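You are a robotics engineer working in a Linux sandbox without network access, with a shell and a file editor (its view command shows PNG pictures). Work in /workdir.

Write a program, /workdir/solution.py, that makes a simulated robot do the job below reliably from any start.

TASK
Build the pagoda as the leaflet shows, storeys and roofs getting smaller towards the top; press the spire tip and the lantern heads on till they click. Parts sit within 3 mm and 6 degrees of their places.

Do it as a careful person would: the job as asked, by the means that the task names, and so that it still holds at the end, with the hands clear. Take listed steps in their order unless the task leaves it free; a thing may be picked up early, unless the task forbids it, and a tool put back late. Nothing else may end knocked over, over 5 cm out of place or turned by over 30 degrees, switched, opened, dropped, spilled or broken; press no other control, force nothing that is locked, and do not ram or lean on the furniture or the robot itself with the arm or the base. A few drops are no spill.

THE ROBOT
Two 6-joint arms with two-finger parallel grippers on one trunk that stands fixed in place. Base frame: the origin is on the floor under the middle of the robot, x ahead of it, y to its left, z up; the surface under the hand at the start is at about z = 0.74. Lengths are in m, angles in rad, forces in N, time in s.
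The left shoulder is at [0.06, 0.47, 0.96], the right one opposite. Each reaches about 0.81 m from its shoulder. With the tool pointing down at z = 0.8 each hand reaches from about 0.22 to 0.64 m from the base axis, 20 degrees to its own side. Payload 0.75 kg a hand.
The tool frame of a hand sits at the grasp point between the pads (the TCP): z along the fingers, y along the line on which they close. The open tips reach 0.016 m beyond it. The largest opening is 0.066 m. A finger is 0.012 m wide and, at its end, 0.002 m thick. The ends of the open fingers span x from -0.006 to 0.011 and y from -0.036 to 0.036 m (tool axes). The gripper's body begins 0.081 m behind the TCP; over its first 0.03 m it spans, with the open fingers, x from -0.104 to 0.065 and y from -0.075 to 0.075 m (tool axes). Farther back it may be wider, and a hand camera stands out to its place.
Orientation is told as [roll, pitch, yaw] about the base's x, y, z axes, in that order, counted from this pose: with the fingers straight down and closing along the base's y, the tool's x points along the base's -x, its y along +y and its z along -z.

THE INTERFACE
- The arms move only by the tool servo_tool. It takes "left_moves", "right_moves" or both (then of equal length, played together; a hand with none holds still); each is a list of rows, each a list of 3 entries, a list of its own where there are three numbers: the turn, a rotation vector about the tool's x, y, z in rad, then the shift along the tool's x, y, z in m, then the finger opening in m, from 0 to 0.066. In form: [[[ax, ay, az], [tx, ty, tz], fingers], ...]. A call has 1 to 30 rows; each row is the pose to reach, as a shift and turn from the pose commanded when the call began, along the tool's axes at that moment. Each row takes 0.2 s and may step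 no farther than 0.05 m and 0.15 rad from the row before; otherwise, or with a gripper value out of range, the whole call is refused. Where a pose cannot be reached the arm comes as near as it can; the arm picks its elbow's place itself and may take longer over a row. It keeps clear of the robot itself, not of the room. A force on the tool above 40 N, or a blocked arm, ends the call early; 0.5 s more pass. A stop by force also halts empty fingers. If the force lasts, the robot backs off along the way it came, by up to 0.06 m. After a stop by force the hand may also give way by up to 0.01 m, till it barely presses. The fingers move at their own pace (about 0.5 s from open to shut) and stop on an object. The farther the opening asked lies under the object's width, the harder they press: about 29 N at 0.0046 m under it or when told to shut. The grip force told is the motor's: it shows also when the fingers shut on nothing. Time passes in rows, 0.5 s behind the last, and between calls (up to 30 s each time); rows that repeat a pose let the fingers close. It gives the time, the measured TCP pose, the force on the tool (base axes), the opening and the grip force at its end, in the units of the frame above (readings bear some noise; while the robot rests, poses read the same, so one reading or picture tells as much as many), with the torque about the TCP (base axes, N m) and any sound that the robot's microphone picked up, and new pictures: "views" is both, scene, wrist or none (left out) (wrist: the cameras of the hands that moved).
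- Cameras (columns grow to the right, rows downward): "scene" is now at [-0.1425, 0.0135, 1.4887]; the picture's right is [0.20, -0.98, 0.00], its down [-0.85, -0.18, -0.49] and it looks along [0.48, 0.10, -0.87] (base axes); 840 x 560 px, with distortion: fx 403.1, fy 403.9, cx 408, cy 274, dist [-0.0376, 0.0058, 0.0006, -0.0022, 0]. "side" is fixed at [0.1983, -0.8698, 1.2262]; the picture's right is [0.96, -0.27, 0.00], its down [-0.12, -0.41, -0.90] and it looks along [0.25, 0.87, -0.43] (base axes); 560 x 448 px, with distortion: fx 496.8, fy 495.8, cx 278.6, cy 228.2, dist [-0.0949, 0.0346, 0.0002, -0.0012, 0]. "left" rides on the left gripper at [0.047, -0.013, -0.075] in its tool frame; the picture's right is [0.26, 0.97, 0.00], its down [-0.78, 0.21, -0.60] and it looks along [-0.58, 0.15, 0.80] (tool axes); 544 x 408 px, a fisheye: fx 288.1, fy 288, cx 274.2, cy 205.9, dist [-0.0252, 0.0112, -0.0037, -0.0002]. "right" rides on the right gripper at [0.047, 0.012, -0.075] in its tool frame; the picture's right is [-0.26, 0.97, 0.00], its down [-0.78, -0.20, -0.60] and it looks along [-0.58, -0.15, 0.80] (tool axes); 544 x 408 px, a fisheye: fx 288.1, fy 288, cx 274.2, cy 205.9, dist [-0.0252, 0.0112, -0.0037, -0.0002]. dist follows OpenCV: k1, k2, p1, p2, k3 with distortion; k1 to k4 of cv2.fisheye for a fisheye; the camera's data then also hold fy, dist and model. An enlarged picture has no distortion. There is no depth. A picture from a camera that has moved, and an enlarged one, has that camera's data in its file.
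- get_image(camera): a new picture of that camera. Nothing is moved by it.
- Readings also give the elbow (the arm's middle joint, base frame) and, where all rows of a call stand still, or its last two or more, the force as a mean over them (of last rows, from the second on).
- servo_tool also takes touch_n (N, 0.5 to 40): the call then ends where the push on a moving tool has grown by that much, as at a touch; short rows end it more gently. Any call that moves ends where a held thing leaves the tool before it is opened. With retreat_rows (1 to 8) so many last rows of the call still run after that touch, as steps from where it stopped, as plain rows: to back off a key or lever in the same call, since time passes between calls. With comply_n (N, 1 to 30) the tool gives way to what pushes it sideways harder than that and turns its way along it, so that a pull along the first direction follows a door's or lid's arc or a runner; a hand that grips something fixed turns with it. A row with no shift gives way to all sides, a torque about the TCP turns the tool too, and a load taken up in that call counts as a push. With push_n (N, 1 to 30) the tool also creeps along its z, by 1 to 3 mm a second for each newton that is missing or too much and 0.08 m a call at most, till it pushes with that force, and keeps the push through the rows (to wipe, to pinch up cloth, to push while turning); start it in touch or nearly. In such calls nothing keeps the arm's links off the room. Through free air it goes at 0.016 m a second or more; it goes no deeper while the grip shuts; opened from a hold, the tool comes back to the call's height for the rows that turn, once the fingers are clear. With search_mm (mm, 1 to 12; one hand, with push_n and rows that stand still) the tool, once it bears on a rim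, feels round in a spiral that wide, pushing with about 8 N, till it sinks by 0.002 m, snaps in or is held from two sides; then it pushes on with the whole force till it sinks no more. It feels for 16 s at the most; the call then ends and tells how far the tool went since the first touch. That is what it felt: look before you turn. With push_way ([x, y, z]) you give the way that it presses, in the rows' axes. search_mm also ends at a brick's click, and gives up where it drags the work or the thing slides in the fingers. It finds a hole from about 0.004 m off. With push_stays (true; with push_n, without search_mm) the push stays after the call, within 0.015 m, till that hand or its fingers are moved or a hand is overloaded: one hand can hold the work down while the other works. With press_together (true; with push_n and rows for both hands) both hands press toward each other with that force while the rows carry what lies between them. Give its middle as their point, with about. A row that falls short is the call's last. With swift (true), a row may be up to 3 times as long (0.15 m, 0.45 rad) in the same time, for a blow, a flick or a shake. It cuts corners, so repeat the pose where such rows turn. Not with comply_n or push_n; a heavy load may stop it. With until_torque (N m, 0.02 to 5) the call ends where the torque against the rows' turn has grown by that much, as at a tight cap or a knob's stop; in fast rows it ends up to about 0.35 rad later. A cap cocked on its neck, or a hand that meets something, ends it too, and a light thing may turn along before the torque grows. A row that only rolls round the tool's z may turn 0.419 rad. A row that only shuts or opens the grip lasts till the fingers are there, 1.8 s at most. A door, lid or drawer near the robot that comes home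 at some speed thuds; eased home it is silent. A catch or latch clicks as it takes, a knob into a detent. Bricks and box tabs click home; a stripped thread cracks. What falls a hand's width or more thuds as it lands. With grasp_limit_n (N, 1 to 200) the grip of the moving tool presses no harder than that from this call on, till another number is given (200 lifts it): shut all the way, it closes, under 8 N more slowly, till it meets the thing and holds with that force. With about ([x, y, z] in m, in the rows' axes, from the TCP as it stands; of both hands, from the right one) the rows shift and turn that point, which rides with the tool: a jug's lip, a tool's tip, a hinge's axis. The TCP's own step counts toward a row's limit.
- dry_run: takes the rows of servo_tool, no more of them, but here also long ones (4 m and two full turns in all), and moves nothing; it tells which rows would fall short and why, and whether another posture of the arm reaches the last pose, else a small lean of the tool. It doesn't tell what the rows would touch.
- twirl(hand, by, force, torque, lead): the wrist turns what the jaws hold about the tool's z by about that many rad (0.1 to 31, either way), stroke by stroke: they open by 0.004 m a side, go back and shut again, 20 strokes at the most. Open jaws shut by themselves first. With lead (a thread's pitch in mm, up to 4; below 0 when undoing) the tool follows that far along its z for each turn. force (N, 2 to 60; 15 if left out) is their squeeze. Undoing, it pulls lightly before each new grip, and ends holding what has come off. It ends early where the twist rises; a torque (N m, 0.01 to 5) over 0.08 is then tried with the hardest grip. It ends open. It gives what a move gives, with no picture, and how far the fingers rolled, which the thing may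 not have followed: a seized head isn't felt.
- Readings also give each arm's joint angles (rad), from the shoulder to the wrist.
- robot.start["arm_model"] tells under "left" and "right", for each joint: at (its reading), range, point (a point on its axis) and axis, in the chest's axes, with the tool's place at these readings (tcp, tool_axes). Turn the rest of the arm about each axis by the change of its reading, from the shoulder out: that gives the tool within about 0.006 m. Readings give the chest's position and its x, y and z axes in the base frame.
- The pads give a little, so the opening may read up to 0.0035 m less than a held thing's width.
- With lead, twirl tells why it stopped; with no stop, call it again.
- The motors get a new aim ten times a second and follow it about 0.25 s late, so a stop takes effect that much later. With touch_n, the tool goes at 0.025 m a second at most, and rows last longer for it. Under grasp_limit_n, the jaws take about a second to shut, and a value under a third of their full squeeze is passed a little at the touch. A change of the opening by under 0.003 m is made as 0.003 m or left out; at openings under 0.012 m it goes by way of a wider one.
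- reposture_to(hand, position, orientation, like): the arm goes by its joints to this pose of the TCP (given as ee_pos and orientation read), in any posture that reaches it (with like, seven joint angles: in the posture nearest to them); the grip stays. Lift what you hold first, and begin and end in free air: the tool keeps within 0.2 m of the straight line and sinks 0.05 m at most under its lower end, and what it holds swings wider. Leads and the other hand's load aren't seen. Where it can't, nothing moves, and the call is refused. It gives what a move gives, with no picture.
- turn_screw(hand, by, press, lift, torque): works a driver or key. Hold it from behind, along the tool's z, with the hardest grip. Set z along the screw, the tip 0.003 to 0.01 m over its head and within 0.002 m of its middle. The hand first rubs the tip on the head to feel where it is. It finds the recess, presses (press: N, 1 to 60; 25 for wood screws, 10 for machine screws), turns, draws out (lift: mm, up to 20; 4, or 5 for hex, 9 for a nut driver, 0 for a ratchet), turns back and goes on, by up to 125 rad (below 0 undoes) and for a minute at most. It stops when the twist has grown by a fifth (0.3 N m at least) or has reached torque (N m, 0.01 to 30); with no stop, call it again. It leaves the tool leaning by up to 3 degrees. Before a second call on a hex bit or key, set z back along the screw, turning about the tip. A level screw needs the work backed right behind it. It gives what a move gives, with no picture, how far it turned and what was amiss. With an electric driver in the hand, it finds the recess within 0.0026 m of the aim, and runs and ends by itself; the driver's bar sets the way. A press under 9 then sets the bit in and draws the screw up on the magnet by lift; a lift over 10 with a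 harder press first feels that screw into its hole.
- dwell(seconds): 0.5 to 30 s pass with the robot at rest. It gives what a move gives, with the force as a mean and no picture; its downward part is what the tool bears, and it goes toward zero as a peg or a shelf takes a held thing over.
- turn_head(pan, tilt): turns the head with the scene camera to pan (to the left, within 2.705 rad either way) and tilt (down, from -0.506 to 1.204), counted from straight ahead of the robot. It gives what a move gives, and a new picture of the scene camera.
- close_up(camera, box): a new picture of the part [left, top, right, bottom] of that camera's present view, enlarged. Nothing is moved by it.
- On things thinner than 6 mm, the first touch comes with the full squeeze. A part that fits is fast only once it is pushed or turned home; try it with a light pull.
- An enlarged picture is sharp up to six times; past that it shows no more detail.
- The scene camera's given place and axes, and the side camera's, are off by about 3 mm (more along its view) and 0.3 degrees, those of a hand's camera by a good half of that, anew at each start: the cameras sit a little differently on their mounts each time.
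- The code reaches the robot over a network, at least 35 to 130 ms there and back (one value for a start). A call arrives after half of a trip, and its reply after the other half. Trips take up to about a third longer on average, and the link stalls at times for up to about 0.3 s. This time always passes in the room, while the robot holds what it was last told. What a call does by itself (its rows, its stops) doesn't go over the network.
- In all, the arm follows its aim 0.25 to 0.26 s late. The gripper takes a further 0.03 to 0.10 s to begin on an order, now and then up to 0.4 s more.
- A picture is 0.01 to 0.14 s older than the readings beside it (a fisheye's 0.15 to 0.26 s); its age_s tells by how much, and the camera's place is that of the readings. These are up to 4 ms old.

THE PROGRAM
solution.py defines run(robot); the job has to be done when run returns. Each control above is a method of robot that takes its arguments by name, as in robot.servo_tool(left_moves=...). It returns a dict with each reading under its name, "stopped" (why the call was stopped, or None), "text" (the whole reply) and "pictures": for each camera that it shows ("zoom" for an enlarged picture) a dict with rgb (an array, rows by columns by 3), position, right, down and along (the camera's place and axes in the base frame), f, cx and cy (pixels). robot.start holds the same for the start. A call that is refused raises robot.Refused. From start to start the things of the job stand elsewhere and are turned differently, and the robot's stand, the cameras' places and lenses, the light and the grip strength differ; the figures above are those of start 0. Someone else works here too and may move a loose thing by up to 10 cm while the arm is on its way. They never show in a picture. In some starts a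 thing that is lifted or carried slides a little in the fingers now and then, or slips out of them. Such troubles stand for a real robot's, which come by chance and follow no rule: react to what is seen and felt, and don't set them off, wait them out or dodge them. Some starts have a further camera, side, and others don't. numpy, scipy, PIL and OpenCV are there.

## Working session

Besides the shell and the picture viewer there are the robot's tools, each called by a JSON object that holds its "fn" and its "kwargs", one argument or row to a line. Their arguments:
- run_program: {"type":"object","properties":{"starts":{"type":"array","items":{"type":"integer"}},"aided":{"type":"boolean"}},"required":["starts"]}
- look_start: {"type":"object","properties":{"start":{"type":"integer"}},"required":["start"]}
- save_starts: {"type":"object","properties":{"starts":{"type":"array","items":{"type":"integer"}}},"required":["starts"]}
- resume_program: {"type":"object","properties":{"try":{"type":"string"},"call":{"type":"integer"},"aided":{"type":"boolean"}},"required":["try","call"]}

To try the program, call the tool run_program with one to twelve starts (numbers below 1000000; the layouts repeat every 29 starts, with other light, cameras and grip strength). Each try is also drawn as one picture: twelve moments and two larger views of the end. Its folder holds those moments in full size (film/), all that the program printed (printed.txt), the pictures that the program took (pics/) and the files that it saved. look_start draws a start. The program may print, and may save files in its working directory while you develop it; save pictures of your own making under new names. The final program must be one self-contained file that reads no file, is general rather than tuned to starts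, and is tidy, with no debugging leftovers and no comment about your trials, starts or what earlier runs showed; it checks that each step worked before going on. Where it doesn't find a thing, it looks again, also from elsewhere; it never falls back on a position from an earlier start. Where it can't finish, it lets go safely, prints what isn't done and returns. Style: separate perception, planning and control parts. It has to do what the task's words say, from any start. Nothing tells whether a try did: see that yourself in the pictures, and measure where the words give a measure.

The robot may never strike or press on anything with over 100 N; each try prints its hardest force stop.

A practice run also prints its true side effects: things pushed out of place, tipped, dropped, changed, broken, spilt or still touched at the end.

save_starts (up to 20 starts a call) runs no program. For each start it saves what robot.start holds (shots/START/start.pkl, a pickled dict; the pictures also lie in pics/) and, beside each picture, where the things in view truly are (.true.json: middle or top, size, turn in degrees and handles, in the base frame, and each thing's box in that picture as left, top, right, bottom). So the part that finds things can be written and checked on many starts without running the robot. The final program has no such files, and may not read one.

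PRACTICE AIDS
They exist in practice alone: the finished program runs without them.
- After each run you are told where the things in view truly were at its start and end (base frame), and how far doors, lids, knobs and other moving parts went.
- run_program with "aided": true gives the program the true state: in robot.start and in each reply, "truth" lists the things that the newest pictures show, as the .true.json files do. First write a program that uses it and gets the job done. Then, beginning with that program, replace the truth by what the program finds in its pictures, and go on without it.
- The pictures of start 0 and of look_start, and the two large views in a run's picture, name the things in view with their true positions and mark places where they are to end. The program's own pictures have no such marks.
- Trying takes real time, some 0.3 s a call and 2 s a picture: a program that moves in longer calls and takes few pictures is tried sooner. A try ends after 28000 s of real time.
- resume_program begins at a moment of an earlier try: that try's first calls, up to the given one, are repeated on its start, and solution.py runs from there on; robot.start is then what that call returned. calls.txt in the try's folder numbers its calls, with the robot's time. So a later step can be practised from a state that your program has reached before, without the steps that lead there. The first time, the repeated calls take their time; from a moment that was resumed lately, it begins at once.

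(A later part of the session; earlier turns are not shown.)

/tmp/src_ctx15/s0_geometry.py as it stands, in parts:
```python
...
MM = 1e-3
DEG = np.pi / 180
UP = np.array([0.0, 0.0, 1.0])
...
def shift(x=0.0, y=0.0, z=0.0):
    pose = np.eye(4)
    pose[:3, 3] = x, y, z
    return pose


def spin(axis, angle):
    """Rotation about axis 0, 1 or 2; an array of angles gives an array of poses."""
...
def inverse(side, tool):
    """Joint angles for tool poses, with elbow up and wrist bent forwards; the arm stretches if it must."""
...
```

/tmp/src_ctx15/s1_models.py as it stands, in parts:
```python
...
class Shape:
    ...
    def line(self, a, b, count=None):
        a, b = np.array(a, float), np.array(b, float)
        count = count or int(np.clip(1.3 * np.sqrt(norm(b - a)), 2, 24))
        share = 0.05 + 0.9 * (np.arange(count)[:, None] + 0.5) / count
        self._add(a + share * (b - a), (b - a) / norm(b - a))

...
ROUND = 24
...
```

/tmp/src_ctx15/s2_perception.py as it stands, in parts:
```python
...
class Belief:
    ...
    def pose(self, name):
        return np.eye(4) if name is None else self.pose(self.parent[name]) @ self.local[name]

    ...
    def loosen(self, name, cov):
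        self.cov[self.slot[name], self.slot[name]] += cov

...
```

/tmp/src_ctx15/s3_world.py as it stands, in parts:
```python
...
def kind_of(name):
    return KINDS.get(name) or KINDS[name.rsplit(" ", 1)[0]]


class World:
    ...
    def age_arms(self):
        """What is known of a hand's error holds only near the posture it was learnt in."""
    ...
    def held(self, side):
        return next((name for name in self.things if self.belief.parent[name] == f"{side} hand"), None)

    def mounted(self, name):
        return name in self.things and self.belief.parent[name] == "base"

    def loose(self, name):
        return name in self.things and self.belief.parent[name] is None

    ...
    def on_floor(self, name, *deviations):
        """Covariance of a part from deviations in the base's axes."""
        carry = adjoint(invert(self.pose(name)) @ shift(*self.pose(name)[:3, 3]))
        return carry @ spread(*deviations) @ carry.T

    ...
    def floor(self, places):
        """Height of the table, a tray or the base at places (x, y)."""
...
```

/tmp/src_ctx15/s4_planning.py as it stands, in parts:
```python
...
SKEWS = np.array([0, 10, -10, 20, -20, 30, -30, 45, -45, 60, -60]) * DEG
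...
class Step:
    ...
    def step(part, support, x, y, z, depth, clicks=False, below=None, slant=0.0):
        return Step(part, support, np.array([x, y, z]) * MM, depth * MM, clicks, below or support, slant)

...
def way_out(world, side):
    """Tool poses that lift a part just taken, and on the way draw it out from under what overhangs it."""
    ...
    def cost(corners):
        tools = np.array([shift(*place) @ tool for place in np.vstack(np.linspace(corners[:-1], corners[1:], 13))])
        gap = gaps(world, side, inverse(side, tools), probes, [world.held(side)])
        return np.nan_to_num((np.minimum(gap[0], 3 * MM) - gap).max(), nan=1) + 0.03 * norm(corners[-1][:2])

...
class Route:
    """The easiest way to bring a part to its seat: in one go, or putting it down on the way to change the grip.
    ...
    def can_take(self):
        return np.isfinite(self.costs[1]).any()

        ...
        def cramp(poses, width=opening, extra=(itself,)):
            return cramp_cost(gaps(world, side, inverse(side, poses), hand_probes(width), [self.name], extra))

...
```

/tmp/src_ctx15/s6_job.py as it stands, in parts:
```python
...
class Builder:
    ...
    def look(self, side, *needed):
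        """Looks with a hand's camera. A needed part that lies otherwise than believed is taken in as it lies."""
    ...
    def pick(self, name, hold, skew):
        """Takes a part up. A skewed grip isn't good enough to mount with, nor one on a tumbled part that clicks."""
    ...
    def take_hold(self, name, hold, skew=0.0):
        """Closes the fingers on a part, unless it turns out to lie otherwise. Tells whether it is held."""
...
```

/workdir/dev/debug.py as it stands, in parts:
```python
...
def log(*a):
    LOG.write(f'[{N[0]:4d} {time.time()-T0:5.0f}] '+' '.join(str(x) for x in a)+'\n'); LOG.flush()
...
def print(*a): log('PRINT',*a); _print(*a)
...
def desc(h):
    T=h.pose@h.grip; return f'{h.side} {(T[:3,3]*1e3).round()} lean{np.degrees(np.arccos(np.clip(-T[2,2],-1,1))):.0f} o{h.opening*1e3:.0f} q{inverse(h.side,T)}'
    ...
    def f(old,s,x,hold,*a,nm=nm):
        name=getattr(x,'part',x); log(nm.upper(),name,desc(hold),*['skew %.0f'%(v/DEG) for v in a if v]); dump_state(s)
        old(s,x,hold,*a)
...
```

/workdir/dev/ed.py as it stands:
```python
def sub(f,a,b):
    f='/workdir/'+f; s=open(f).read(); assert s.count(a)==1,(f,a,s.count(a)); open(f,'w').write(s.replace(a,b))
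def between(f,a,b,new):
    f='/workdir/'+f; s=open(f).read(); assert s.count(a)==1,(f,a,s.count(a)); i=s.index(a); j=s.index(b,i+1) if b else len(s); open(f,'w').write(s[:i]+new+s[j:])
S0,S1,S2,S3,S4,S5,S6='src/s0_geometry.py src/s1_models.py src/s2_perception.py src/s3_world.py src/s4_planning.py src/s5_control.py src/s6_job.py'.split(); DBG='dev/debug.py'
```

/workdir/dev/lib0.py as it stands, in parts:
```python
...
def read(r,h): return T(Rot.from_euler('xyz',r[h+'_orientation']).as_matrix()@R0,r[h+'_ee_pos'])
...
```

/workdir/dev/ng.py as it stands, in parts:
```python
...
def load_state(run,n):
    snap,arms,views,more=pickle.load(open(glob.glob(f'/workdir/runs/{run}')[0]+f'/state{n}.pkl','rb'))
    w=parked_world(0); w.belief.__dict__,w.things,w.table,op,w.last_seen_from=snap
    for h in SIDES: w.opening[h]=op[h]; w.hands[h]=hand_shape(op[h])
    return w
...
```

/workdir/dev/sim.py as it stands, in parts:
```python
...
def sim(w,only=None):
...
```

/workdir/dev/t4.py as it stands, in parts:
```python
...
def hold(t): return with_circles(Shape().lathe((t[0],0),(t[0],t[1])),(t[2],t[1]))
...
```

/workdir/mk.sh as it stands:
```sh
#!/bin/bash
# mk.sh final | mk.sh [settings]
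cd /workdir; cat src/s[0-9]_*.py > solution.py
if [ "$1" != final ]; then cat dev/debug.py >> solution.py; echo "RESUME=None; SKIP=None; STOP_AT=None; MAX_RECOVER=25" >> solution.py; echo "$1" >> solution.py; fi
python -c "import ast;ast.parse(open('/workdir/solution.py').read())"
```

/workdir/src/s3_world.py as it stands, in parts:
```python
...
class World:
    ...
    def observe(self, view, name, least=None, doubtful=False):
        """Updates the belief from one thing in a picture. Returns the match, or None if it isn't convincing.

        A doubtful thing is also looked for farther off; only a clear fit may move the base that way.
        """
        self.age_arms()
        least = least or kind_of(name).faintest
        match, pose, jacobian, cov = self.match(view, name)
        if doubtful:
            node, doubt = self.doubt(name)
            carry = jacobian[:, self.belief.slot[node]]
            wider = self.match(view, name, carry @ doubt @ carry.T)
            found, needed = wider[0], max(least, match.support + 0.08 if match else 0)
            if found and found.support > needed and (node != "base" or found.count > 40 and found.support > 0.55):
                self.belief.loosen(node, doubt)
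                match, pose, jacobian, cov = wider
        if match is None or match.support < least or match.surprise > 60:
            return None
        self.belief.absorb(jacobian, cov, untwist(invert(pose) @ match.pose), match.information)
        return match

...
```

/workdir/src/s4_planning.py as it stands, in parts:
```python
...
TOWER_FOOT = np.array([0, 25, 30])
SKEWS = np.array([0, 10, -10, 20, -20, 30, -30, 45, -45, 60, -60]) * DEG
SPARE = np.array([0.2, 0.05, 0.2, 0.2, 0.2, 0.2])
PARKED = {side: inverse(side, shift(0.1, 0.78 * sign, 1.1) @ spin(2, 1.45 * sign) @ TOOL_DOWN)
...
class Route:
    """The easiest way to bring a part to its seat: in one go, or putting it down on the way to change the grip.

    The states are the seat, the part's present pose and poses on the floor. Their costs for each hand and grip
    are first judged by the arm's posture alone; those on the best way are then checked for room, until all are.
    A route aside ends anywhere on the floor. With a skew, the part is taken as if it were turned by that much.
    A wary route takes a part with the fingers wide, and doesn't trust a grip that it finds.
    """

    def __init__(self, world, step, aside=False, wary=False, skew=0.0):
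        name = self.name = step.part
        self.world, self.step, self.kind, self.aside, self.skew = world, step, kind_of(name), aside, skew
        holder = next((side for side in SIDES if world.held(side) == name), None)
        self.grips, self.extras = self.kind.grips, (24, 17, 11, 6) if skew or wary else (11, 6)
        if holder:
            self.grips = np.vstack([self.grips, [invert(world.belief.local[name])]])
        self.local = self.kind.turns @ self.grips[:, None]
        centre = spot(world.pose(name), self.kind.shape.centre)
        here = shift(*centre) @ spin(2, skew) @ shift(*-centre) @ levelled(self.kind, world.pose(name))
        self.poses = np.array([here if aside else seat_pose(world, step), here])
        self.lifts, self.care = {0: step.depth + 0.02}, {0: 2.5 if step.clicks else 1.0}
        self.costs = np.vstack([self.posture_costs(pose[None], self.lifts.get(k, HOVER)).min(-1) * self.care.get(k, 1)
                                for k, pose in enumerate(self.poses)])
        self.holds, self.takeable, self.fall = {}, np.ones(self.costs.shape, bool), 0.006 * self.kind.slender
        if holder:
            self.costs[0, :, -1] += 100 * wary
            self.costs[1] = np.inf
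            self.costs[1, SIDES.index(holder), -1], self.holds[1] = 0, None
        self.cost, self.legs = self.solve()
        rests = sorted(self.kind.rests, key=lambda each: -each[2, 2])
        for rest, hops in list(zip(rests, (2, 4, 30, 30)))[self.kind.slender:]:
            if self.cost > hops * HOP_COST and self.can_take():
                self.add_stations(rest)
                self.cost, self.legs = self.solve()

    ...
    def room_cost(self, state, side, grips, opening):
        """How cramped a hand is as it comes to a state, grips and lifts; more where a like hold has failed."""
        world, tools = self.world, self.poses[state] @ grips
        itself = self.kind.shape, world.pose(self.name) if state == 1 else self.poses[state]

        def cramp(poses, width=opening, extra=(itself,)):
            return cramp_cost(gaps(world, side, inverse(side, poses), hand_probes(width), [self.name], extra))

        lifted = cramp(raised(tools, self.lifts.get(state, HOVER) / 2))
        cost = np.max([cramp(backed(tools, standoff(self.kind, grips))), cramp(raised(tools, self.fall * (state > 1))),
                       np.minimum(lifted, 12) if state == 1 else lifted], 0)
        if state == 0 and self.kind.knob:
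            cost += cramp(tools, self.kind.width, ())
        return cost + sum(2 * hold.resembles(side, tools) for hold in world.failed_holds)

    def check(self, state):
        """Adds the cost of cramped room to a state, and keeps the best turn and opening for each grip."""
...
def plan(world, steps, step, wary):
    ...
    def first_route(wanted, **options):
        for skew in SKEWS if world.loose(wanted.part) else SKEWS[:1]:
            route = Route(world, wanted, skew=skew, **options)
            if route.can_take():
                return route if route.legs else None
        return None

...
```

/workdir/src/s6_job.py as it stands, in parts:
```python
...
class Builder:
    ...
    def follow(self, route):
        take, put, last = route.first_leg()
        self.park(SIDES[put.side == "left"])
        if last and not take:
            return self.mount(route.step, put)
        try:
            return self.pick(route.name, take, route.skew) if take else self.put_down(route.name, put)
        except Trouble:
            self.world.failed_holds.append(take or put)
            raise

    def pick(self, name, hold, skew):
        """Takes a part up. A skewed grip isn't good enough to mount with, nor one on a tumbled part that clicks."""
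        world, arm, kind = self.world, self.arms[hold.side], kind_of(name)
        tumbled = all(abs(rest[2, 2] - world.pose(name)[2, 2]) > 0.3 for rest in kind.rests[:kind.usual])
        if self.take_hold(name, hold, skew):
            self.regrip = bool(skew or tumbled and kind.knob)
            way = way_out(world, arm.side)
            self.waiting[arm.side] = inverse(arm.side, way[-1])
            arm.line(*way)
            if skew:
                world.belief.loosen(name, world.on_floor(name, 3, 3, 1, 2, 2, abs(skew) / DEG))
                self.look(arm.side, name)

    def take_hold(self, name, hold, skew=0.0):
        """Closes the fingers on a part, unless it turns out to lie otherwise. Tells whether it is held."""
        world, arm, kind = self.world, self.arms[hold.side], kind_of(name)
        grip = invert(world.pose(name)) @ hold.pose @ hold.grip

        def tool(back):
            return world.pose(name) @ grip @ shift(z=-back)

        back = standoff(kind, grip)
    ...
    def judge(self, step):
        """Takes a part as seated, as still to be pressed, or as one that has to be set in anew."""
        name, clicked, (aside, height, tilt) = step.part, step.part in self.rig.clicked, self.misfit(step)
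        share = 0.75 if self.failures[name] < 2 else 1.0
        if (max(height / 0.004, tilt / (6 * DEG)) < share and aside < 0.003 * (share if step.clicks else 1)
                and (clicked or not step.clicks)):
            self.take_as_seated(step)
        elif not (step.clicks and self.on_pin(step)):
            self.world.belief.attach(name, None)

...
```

```bash
cd /workdir && grep -o 'look[0-9]* [a-z]* f[0-9]*\|head 1 [0-9N][0-9.O/]*' runs/040_start178/log.txt | tr '\n' ' ' | sed 's/look/\nlook/g' | grep 'head 1' | sed -n 3,30p | tr '\n' ';'; echo; sed -n 1,215p src/s2_perception.py
```

```text
look25 left f288 head 1 0.78/110/0.5/ ;look26 left f288 head 1 0.44/95/0.2/ ;look28 left f288 head 1 NO ;look29 scene f1572 head 1 0.56/79/0.8/ ;look30 left f288 head 1 0.41/95/0.2/ ;look31 left f288 head 1 0.68/110/1.3/ ;look32 scene f1572 head 1 0.83/128/1.4/ ;look33 left f288 head 1 0.69/110/0.7/ ;look34 left f288 head 1 0.75/110/0.1/ ;look35 left f288 head 1 0.42/95/0.9/ ;look37 left f288 head 1 NO ;look38 scene f1572 head 1 NO ;look39 left f288 head 1 NO ;look40 left f288 head 1 0.66/109/1.0/ ;look41 scene f1572 head 1 0.83/128/1.2/ ;look42 left f288 head 1 0.75/109/1.1/ ;look43 left f288 head 1 0.80/110/0.2/ ;look44 left f288 head 1 0.49/95/0.7/ ;look45 left f1226 head 1 0.89/21/0.8/ ;look46 left f288 head 1 0.47/94/0.5/ ;look47 left f1462 head 1 0.71/90/0.5/ ;look48 left f288 head 1 0.66/110/1.6/ ;look49 left f1392 head 1 0.72/110/0.4/ ;look70 right f288 head 1 0.83/26/0.4/ ;look71 right f288 head 1 0.80/47/0.5/ ;look72 left f288 head 1 0.80/128/1.1/ ;look73 left f288 head 1 0.82/123/0.6/ ;look74 scene f1570 head 1 0.78/133/1.7/ ;
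# ======================================================================================================
# Perception
# ======================================================================================================

TABLE = 0.74
# Hues as (log red/green, log green/blue) against the base's stone platform, with their tolerances.
HUES = {"stone": (0, -0.01, 0.07, 0.06), "grass": (-0.11, 0.29, 0.07, 0.09), "tray": (0.04, 0.10, 0.06, 0.05),
        "slate": (-0.04, -0.10, 0.08, 0.09), "red": (1.0, 0.55, 0.28, 0.35), "gold": (0.18, 0.8, 0.17, 0.3),
        "paper": (0, -0.05, 0.08, 0.08), "wood": (0.175, 0.172, 0.06, 0.06)}
OVERSHOOT = 0.1  # the share by which a clipped channel is taken to be brighter than it reads


def given_pose(picture):
    u, _, v = np.linalg.svd(np.stack([picture["right"], picture["down"], picture["along"]], 1))
    pose = shift(*picture["position"])
    pose[:3, :3] = u @ v
    return pose


def mosaic(tiles):
    """Joins enlarged pictures of one camera into one picture."""
    f = np.mean([tile["f"] for tile in tiles])
    starts = np.array([[-tile["cx"], -tile["cy"]] for tile in tiles]) * [[f / tile["f"]] for tile in tiles]
    ends = starts + [np.array(tile["rgb"].shape[1::-1]) * f / tile["f"] for tile in tiles]
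    origin, size = starts.min(0), tuple(int(n) for n in ends.max(0) - starts.min(0))
    total, weight = np.zeros(size[::-1] + (3,), np.float32), np.zeros(size[::-1], np.float32)
    for tile, start in zip(tiles, starts):
        warp = np.c_[np.eye(2) * f / tile["f"], start - origin]
        fade = np.outer(*[np.minimum(np.arange(n), np.arange(n)[::-1]) for n in tile["rgb"].shape[:2]])
        total += cv2.warpAffine((tile["rgb"] * fade[..., None]).astype(np.float32), warp, size)
        weight += cv2.warpAffine(fade.astype(np.float32), warp, size)
    total /= weight[..., None] + 1e-3
    return dict(tiles[0], rgb=cv2.convertScaleAbs(total), f=f, fy=f, cx=-origin[0], cy=-origin[1])


def lookup(image, pixels):
    pixels = pixels.astype(np.float32)
    return cv2.remap(image, pixels[..., 0], pixels[..., 1], cv2.INTER_LINEAR, borderMode=cv2.BORDER_REPLICATE)


class View:
    """A picture with its lens. All poses that meet a view are given in its camera's axes."""

    def __init__(self, camera, picture):
        self.camera, self.rgb = camera, np.ascontiguousarray(picture["rgb"], np.uint8)
        self.focal = np.array([picture["f"], picture.get("fy", picture["f"])])
        self.middle = np.array([picture["cx"], picture["cy"]])
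        self.dist, self.fisheye = picture.get("dist"), picture.get("model") == "fisheye"
        self.size = np.array(self.rgb.shape[1::-1])
        self.image = cv2.GaussianBlur(np.sqrt(self.rgb.astype(np.float32) + 10), (0, 0), 0.7)
        self.glare = (cv2.GaussianBlur(self.rgb.min(2), (0, 0), 2) > 240).astype(np.uint8)
        self._grain = {}

    def pixels(self, points):
        flat, depth, k = points[..., :2], np.maximum(points[..., 2:], 1e-4), self.dist
        if self.fisheye:
            off = norm(flat, axis=-1, keepdims=True) + 1e-12
            angle = np.arctan2(off, depth)
            flat = flat / off * angle * np.polyval([k[3], k[2], k[1], k[0], 1], angle ** 2)
        else:
            flat = flat / depth
            if k is not None:
                r2, skew = (flat ** 2).sum(-1, keepdims=True), np.array([k[3], k[2]])
                flat = flat * (np.polyval([k[4], k[1], k[0], 1], r2) + 2 * (flat @ skew)[..., None]) + r2 * skew
        return self.middle + self.focal * flat

    def shows(self, points, border=5):
        pixels = self.pixels(points)
        return ((pixels > border) & (pixels < self.size - border)).all(-1) & (
            points[..., 2] > 0.55 * norm(points, axis=-1))

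    def grain(self, blur):
        """Edge direction as a doubled angle, scaled by how distinct the edge is, and blurred."""
        level = int(np.clip(round(np.log2(blur + 1e-9)), 0, 4))
        if not self._grain:
            xx = yy = xy = 0
            for channel in range(3):
                gx, gy = (cv2.Sobel(self.image[..., channel], -1, dx, 1 - dx, scale=1 / 8) for dx in (1, 0))
                xx, yy, xy = xx + gx * gx, yy + gy * gy, xy + gx * gy
            self._grain[0] = np.dstack([xx - yy, 2 * xy]) / (xx + yy + 0.15 ** 2)[..., None]
        if level not in self._grain:
            self._grain[level] = cv2.GaussianBlur(self._grain[0], (0, 0), 0.7 * 2 ** level)
        return self._grain[level]

    def clipped(self):
        return (cv2.GaussianBlur(self.rgb, (0, 0), 1.0) > 250).astype(np.float32)

    def hues(self):
        light = np.log(cv2.GaussianBlur(self.rgb.astype(np.float32), (0, 0), 1.0) + 4)
        return -np.diff(light + OVERSHOOT * self.clipped(), axis=2)


class Outline:
    """The visible edge samples of a shape at a pose: their pixels, normals, and motion per step of the pose."""

    def __init__(self, view, shape, pose, screens):
        eye = invert(pose)[:3, 3]
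        points, tangents = shape.outline(eye, view.focal[0] * MM > 5 * norm(eye))
        keep = ~shape.hides(eye, points)
        self.total = keep.sum()
        seen = apply(pose, points)
        keep &= view.shows(seen) & (lookup(view.glare, view.pixels(seen)[None])[0] == 0)
        for other, other_pose, grow in screens:
            there = invert(other_pose) @ pose
            keep[keep] = ~other.hides(spot(there, eye), apply(there, points[keep]), grow)
        length = norm(np.cross(seen, tangents @ pose[:3, :3].T), axis=1) / norm(seen, axis=1)
        keep &= length > 0.15
        self.points, seen, self.weights = points[keep], seen[keep], np.minimum(length[keep], 0.7) ** 2
        self.pixels = view.pixels(seen)
        slide = np.stack([view.pixels(seen + pose[:3, k] * 1e-5) - self.pixels for k in range(3)], -1) / 1e-5
        self.motion = np.concatenate([slide, np.cross(self.points[:, None], slide)], -1)
        along = np.einsum("nij,nj->ni", slide, tangents[keep])
        self.normals = along[:, ::-1] * [-1, 1] / norm(along, axis=1, keepdims=True)
        self.scale = view.focal[0] / norm(seen, axis=1)

    def __len__(self):
        return len(self.points)

    def support(self, view, pixels, blur):
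        """How well edges of the picture run through these places of the samples; foreshortened ones count less."""
        x, y = self.normals.T * np.sqrt(self.weights / self.weights.mean())
        return (lookup(view.grain(blur), pixels) * np.c_[x * x - y * y, 2 * x * y].astype(np.float32)).sum(-1)

    def nearby_edges(self, view, reach):
        """Offsets along the normals and strengths of the four strongest edges near each sample."""
        steps = np.arange(-reach - 1.5, reach + 1.6, 0.5)
        across = self.pixels[:, None] + steps[:, None] * self.normals[:, None]
        sideways = self.normals[:, None, ::-1] * [-1, 1]
        profile = sum(lookup(view.image, across + k * sideways) for k in (-2, -1, 0, 1, 2)) / 5
        slope = norm(profile[:, 4:] - profile[:, :-4], axis=2) / 2
        before, here, after = slope[:, :-2], slope[:, 1:-1], slope[:, 2:]
        strength = np.where((here > before) & (here >= after), here, 0)
        offset = steps[3:-3] + 0.25 * (before - after) / np.minimum(before - 2 * here + after, -1e-6)
        best = np.argsort(-strength, 1)[:, :4]
        return np.take_along_axis(offset, best, 1), np.take_along_axis(strength, best, 1)


@dataclass
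class Match:
    pose: np.ndarray
    information: np.ndarray
    support: float
    visible: float
    count: int
    surprise: float
    crosswise: float

    @property
    def merit(self):
        """The support, less if much is hidden or if it all comes from edges that run one way."""
        return self.support * min(1.0, 0.4 + self.visible) * np.clip(self.crosswise / 0.05, 0, 1)

    @property
    def evidence(self):
        return (self.support - 0.35) * self.count


def in_depth(shape, pose, deviation):
    """Covariance of a shape that may be nearer or farther by so many millimetres."""
    ray = spot(pose, shape.centre) @ pose[:3, :3]
    slide = np.r_[ray / norm(ray) * deviation * MM, 0, 0, 0]
    return np.outer(slide, slide)


def guesses(view, shape, pose, cov, screens, keep, count=1500):
    """The most promising poses near a pose, each with its support and its accuracy in pixels."""
    outline = Outline(view, shape, pose, screens)
    if len(outline) < 10:
        return []
    draws = np.random.default_rng(0).standard_normal((count, 6)) * np.linspace(0, 1, count)[:, None] ** 0.15
    steps = 1.3 * draws @ np.linalg.cholesky(cov + 1e-14 * np.eye(6)).T
    moved = (steps @ outline.motion.reshape(-1, 6).T).reshape(count, -1, 2)
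    across = (moved * outline.normals).sum(-1)
    blur = max(1.0, 0.13 * across.std())
    scores = outline.support(view, outline.pixels + moved, blur).mean(1) - 0.002 * (draws ** 2).sum(1)
    found = []
    while len(found) < keep and scores.max() > -1:
        best = scores.argmax()
        found.append((scores[best], pose @ twist(steps[best]), blur))
        scores[((across - across[best]) ** 2).mean(1) < (2 * blur) ** 2] = -1
    return found


def refine(view, shape, pose, prior, cov, screens, blur):
    """Pulls the shape's edges onto those of the picture, from coarse to fine."""
    stiffness = np.linalg.inv(cov + 1e-14 * np.eye(6))
    for width in (2 * blur + 1, 1.2 * blur + 0.5, 0.6 * blur + 0.5, 0.2 * blur + 0.7, 0.7):
        outline = Outline(view, shape, pose, screens)
        if len(outline) < 10:
            return None
        width = np.maximum(width, 0.1 * MM * outline.scale)
        offset, strength = outline.nearby_edges(view, np.ceil(2.5 * width.max()))
        slope = np.einsum("ni,nij->nj", outline.normals, outline.motion)
        error, step = untwist(invert(prior) @ pose), np.zeros(6)
        for _ in range(4):
            miss = offset - (slope @ step)[:, None]
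            belief = strength ** 2 / (strength ** 2 + 0.06) * np.exp(-(miss / width[:, None]) ** 2 / 2)
            weight = belief / (belief.sum(1, keepdims=True) + 0.15) / (2 * width[:, None]) ** 2
            information = slope.T @ (slope * weight.sum(1, keepdims=True))
            step += np.linalg.solve(information + stiffness,
                                    slope.T @ (weight * miss).sum(1) - stiffness @ (error + step))
        pose = pose @ twist(step)
    support = outline.support(view, (outline.pixels + outline.motion @ step)[None], 1)
    crosswise = np.linalg.eigvalsh(support * outline.normals.T @ outline.normals)[0] / len(outline)
    return Match(pose, information, support.mean(), len(outline) / outline.total, len(outline),
                 (error + step) @ stiffness @ (error + step), crosswise)


def best_match(view, shape, prior, cov, screens, tries=4):
    matches = [refine(view, shape, pose, prior, cov, screens, blur)
               for _, pose, blur in guesses(view, shape, prior, cov, screens, tries)]
    return max(filter(None, matches), key=lambda match: match.support - 0.004 * match.surprise, default=None)


def upside_down(view, width, pose):
```

```bash
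cd /workdir && cat > /tmp/e.py <<'EOF'
exec(open('/workdir/dev/ed.py').read())
sub(S3,'''        A doubtful thing is also looked for farther off; only a clear fit may move the base that way.
        """
        self.age_arms()
        least = least or kind_of(name).faintest
''','''        A doubtful thing is also looked for farther off; only a clear fit may move the base that way.
        """
        self.age_arms()
        shaded = kind_of(name).folds == ROUND and name == self.held(view.camera)
        least = least or min(kind_of(name).faintest, 0.32 if shaded else 1)
''')
sub(S4,'''SKEWS = np.array([0, 10, -10, 20, -20, 30, -30, 45, -45, 60, -60]) * DEG
''','''# Where there is no room for a proper grip, a part is taken as if it were turned by a skew and lay higher by a rise.
MAKESHIFTS = sorted(itertools.product(np.array([0, 10, -10, 20, -20, 30, -30, 45, -45, 60, -60]) * DEG, (0, 3 * MM)),
                    key=lambda entry: abs(entry[0]) + 150 * entry[1])
''')
sub(S4,'''    A route aside ends anywhere on the floor. With a skew, the part is taken as if it were turned by that much.
    A wary route takes a part with the fingers wide, and doesn't trust a grip that it finds.
''','''    A route aside ends anywhere on the floor.
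    A wary route takes a part with the fingers wide, and doesn't trust a grip that it finds.
''')
sub(S4,'wary=False, skew=0.0):','wary=False, skew=0.0, rise=0.0):')
sub(S4,'here = shift(*centre) @ spin(2, skew)','here = shift(*centre + rise * UP) @ spin(2, skew)')
sub(S4,'''        if state == 0 and self.kind.knob:
            cost += cramp(tools, self.kind.width, ())
''','''        if state == 0 and self.kind.knob:
            cost += cramp(tools, self.kind.width, ())
        for width in np.arange(self.kind.width + MM, opening, 7 * MM) if state == 1 else ():
            cost[np.isinf(cramp(tools, width, ()))] = np.inf
''')
sub(S4,'''        for skew in SKEWS if world.loose(wanted.part) else SKEWS[:1]:
            route = Route(world, wanted, skew=skew, **options)
''','''        for skew, rise in MAKESHIFTS if world.loose(wanted.part) else MAKESHIFTS[:1]:
            route = Route(world, wanted, skew=skew, rise=rise, **options)
''')
sub(S6,'''        """Takes a part as seated, as still to be pressed, or as one that has to be set in anew."""
''','''        """Takes a part as seated, as still to be pressed, or as one that has to be set in anew.

        What is threaded far onto a pin can neither lean nor stand aside, so its height counts most.
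        """
''')
sub(S6,'''        share = 0.75 if self.failures[name] < 2 else 1.0
''','''        share = 0.75 if self.failures[name] < 2 else 1.0
        if step.depth > 0.02:
            aside, tilt = aside / 2, tilt / 2
''')
EOF
python /tmp/e.py; awk 'length>120' src/*.py
cat > /tmp/f.py <<'EOF'
__name__='x'
exec(open('/workdir/dev/sim.py').read())
print([(round(a/DEG),b) for a,b in MAKESHIFTS])
_r=Route.__init__
def r2(s,*a,**k):
    _r(s,*a,**k)
    if k.get('rise') or k.get('skew'): print('    route',round(k['skew']/DEG),k['rise'],s.can_take(),s.cost)
Route.__init__=r2
for run,n,part in (('040_start178',1195,'tip'),('040_start178',1218,'tip'),('040_start178',1243,'tip'),('031_start4',1125,'tip')):
    w=load_state(run,n); w.things.add(part); w.seated={s for s in w.things if w.mounted(s)}
    print('   ',sim(w,part),flush=True)
EOF
export OMP_NUM_THREADS=1 OPENBLAS_NUM_THREADS=1;  timeout 560 python /tmp/f.py
```

```text
[(0, 0), (10, 0), (-10, 0), (20, 0), (-20, 0), (0, 0.003), (30, 0), (-30, 0), (10, 0.003), (-10, 0.003), (45, 0), (-45, 0), (20, 0.003), (-20, 0.003), (30, 0.003), (-30, 0.003), (60, 0), (-60, 0), (45, 0.003), (-45, 0.003), (60, 0.003), (-60, 0.003)]
    route 10 0 False inf
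    route -10 0 False inf
    route 20 0 False inf
    route -20 0 False inf
    route 0 0.003 True 33.202717542648315
    ['tip R34-15 L45-45 c33 27s k120']
    route 10 0 False inf
    route -10 0 False inf
    route 20 0 False inf
    route -20 0 False inf
    route 0 0.003 True 32.98983120918274
    ['tip R34-15 L45-45 c33 31s k135']
    route 10 0 False inf
    route -10 0 False inf
    route 20 0 False inf
    route -20 0 False inf
    route 0 0.003 True 24.869451701641083
    ['tip R15-0 L45-45 c25 27s k105']
    route 10 0 False inf
    route -10 0 False inf
    route 20 0 False inf
    route -20 0 False inf
    route 0 0.003 True 25.794467210769653
    ['tip R13-30 L45-45 c26 27s k110']
```

```bash
cd /workdir && cat > /tmp/e.py <<'EOF'
exec(open('/workdir/dev/ed.py').read())
sub(S4,'''        self.world, self.step, self.kind, self.aside, self.skew = world, step, kind_of(name), aside, skew
''','''        self.world, self.step, self.kind = world, step, kind_of(name)
        self.aside, self.skew, self.makeshift = aside, skew, bool(skew or rise)
''')
sub(S6,'self.pick(route.name, take, route.skew)','self.pick(route, take)')
between(S6,'    def pick(self, name, hold, skew):','    def take_hold(','''    def pick(self, route, hold):
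        """Takes a part up. A makeshift grip isn't good enough to mount with, nor one on a tumbled part that clicks."""
        world, arm, name, kind = self.world, self.arms[hold.side], route.name, route.kind
        tumbled = all(abs(rest[2, 2] - world.pose(name)[2, 2]) > 0.3 for rest in kind.rests[:kind.usual])
        if self.take_hold(name, hold, route.skew):
            self.regrip = route.makeshift or bool(tumbled and kind.knob)
            way = way_out(world, arm.side)
            self.waiting[arm.side] = inverse(arm.side, way[-1])
            arm.line(*way)
            if route.skew:
                world.belief.loosen(name, world.on_floor(name, 3, 3, 1, 2, 2, abs(route.skew) / DEG))
                self.look(arm.side, name)

''')
sub(DBG,'''name=getattr(x,'part',x); log(nm.upper(),name,desc(hold),*['skew %.0f'%(v/DEG) for v in a if v])''','''name=getattr(x,'part',getattr(x,'name',x)); log(nm.upper(),name,desc(hold),'MAKESHIFT skew %.0f'%(x.skew/DEG) if getattr(x,'makeshift',0) else '')''')
EOF
python /tmp/e.py; awk 'length>120' src/*.py; cat dev/inj2.py; export OMP_NUM_THREADS=1 OPENBLAS_NUM_THREADS=1; (timeout 570 python dev/sim.py 031_start0:12 031_start1:12 035_start60:13 031_start3:13 035_start63:13 030_start6:13 030_start7:13 031_start8:13 030_start9:13 030_start10:13 > /tmp/sa.txt 2>&1 &) ; timeout 570 python dev/sim.py 035_start72:13 031_start15:13 035_start74:13 034_start46:13 034_start47:13 034_start48:13 035_start78:13 036_start108:13 038_start172:13; cat /tmp/sa.txt
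```

```text
DROPPED=set(); RNG=[]
@wrap(Builder,'mount')
def _(old,s,step,hold):
    w=s.world; arm=s.arms[hold.side]
    if not RNG: RNG.append(np.random.default_rng(int(abs(w.pose('base')[0,3])*1e7)))
    if step.part not in DROPPED:
        DROPPED.add(step.part)
        if RNG[0].random()<DROP_P:
            goal=raised(seat_pose(w,step),step.depth+.02)@hold.grip
            way=transit(w,arm.side,inverse(arm.side,goal),arm.grip)
            if way is not None:
                path=densify(arm.side,way,.03,.1)[1:]; path=path[:1+int(RNG[0].random()*len(path))]
                arm.send(arm.aims_along(arm.reading_for(forward(arm.side,path))),[min(kind_of(step.part).width+.006,.066)]*3+[0]*3)
                log('INJECT drop',step.part,short(w.pose(step.part)[:3,3]*1e3,0))
                raise Trouble('injected drop')
    old(s,step,hold)
14 storey 4 R45s-45 L0-0 c16 4s k30; spire R59-30 L30-60 c19 16s k32; tip R1-0 L45-45 c21 18s k117
15 storey 1 R45-45 L0-0 c18 2s k20; spire L31-30 c6 1s k2; tip L45-45 c14 2s k2
16 storey 4 R30-30 L30-30 c13 2s k17; spire R60-60 c11 1s k2; ring 1 R0-0 L30-30 c12 12s k13; ring 2 R0-0 L30-30 c12 11s k13; ring 3 R0-0 L30-30 c12 11s k13; tip R30-60 c19 3s k2
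17 storey 5 R45-45 L0-0 c17 4s k35; spire L30-30 c6 1s k2; tip L45-45 c14 2s k2
18 storey 4 R30-30 L15-15 c14 3s k14; spire R45-45 c9 1s k2; ring 1 R0-0 L15-15 c9 12s k9; tip R30-60 c15 3s k2
19 storey 1 R30-30 L0-0 c12 3s k28; storey 4 R30-30 L15-15 c13 4s k30; spire R45-45 c10 1s k2; ring 1 R0-0 L15-15 c10 13s k10; ring 3 R0-0 L15-15 c10 11s k10; tip R30-60 c16 3s k2
20 head 2 R0-0 L0-0 c9 10s k10; storey 1 R45-45 c13 1s k2; spire R45-45 c7 1s k2; tip R15-0 L45-45 c28 52s k301
21 head 2 R0-0 L0-0 c10 9s k10; storey 4 R45-45 c13 1s k2; spire R45-45 c9 1s k2; ring 3 R0-0 L15-15 c9 10s k11; tip R15-75 c19 3s k10
27 storey 1 R45s-45 c14 1s k2; spire R45-45 c7 1s k2; ring 3 R15-15 L30-30 c11 15s k13; tip R30-60 c15 1s k2
0 spire R30-30 c6 1s k2; tip R45-45 c15 2s k2
1 head 2 R0-0 L0-0 c9 9s k8; spire R45-45 c7 1s k2; tip R31-60 c15 2s k2
2 storey 1 R45-45 c12 1s k2; storey 5 R45s-45 c14 1s k2; spire R45-45 c9 1s k2; ring 1 R0-0 L15-15 c9 8s k7; tip R0-0 L45-45 c21 20s k86
3 head 2 R0-0 L15-15 c10 19s k11; storey 4 R30-30 L15-15 c13 2s k8; storey 5 R45s-45 L15-15 c17 4s k18; spire R60-60 c10 1s k2; ring 1 R0-0 L0-0 c9 16s k10; ring 3 R0-0 L0-0 c9 13s k10; tip R30-60 c15 3s k2
5 storey 5 R45s-45 L15-15 c17 4s k23; spire R60-60 c10 1s k2; ring 1 R15-15 L15-15 c10 15s k12; ring 2 R0-0 L15-15 c10 13s k12; tip R15-75 c19 3s k7
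6 storey 1 R30-30 L15-15 c13 1s k8; spire R60-60 c10 1s k2; ring 1 R0-0 L15-15 c10 14s k10; ring 2 R0-0 L15-15 c9 12s k10; tip R30-60 c17 2s k2
7 storey 4 R45-45 L0-0 c16 3s k19; spire R60-60 c11 1s k2; tip R15-75 c19 3s k8
8 storey 1 R30-30 L0-0 c13 2s k16; spire L30-30 c6 1s k2; tip L30-60 c17 2s k2
9 storey 5 R30-30 L15-15 c13 4s k37; spire R45-45 c8 1s k2; tip R15-75 c20 3s k6
10 storey 1 R30s-30 L0-0 c14 2s k8; spire L45-45 c10 1s k2; tip R15-75 c20 6s k50
```

```bash
cd /workdir && ./mk.sh "" && rm -rf /tmp/src_ctx15 && cp -r src /tmp/src_ctx15
```

```text
(no output)
```

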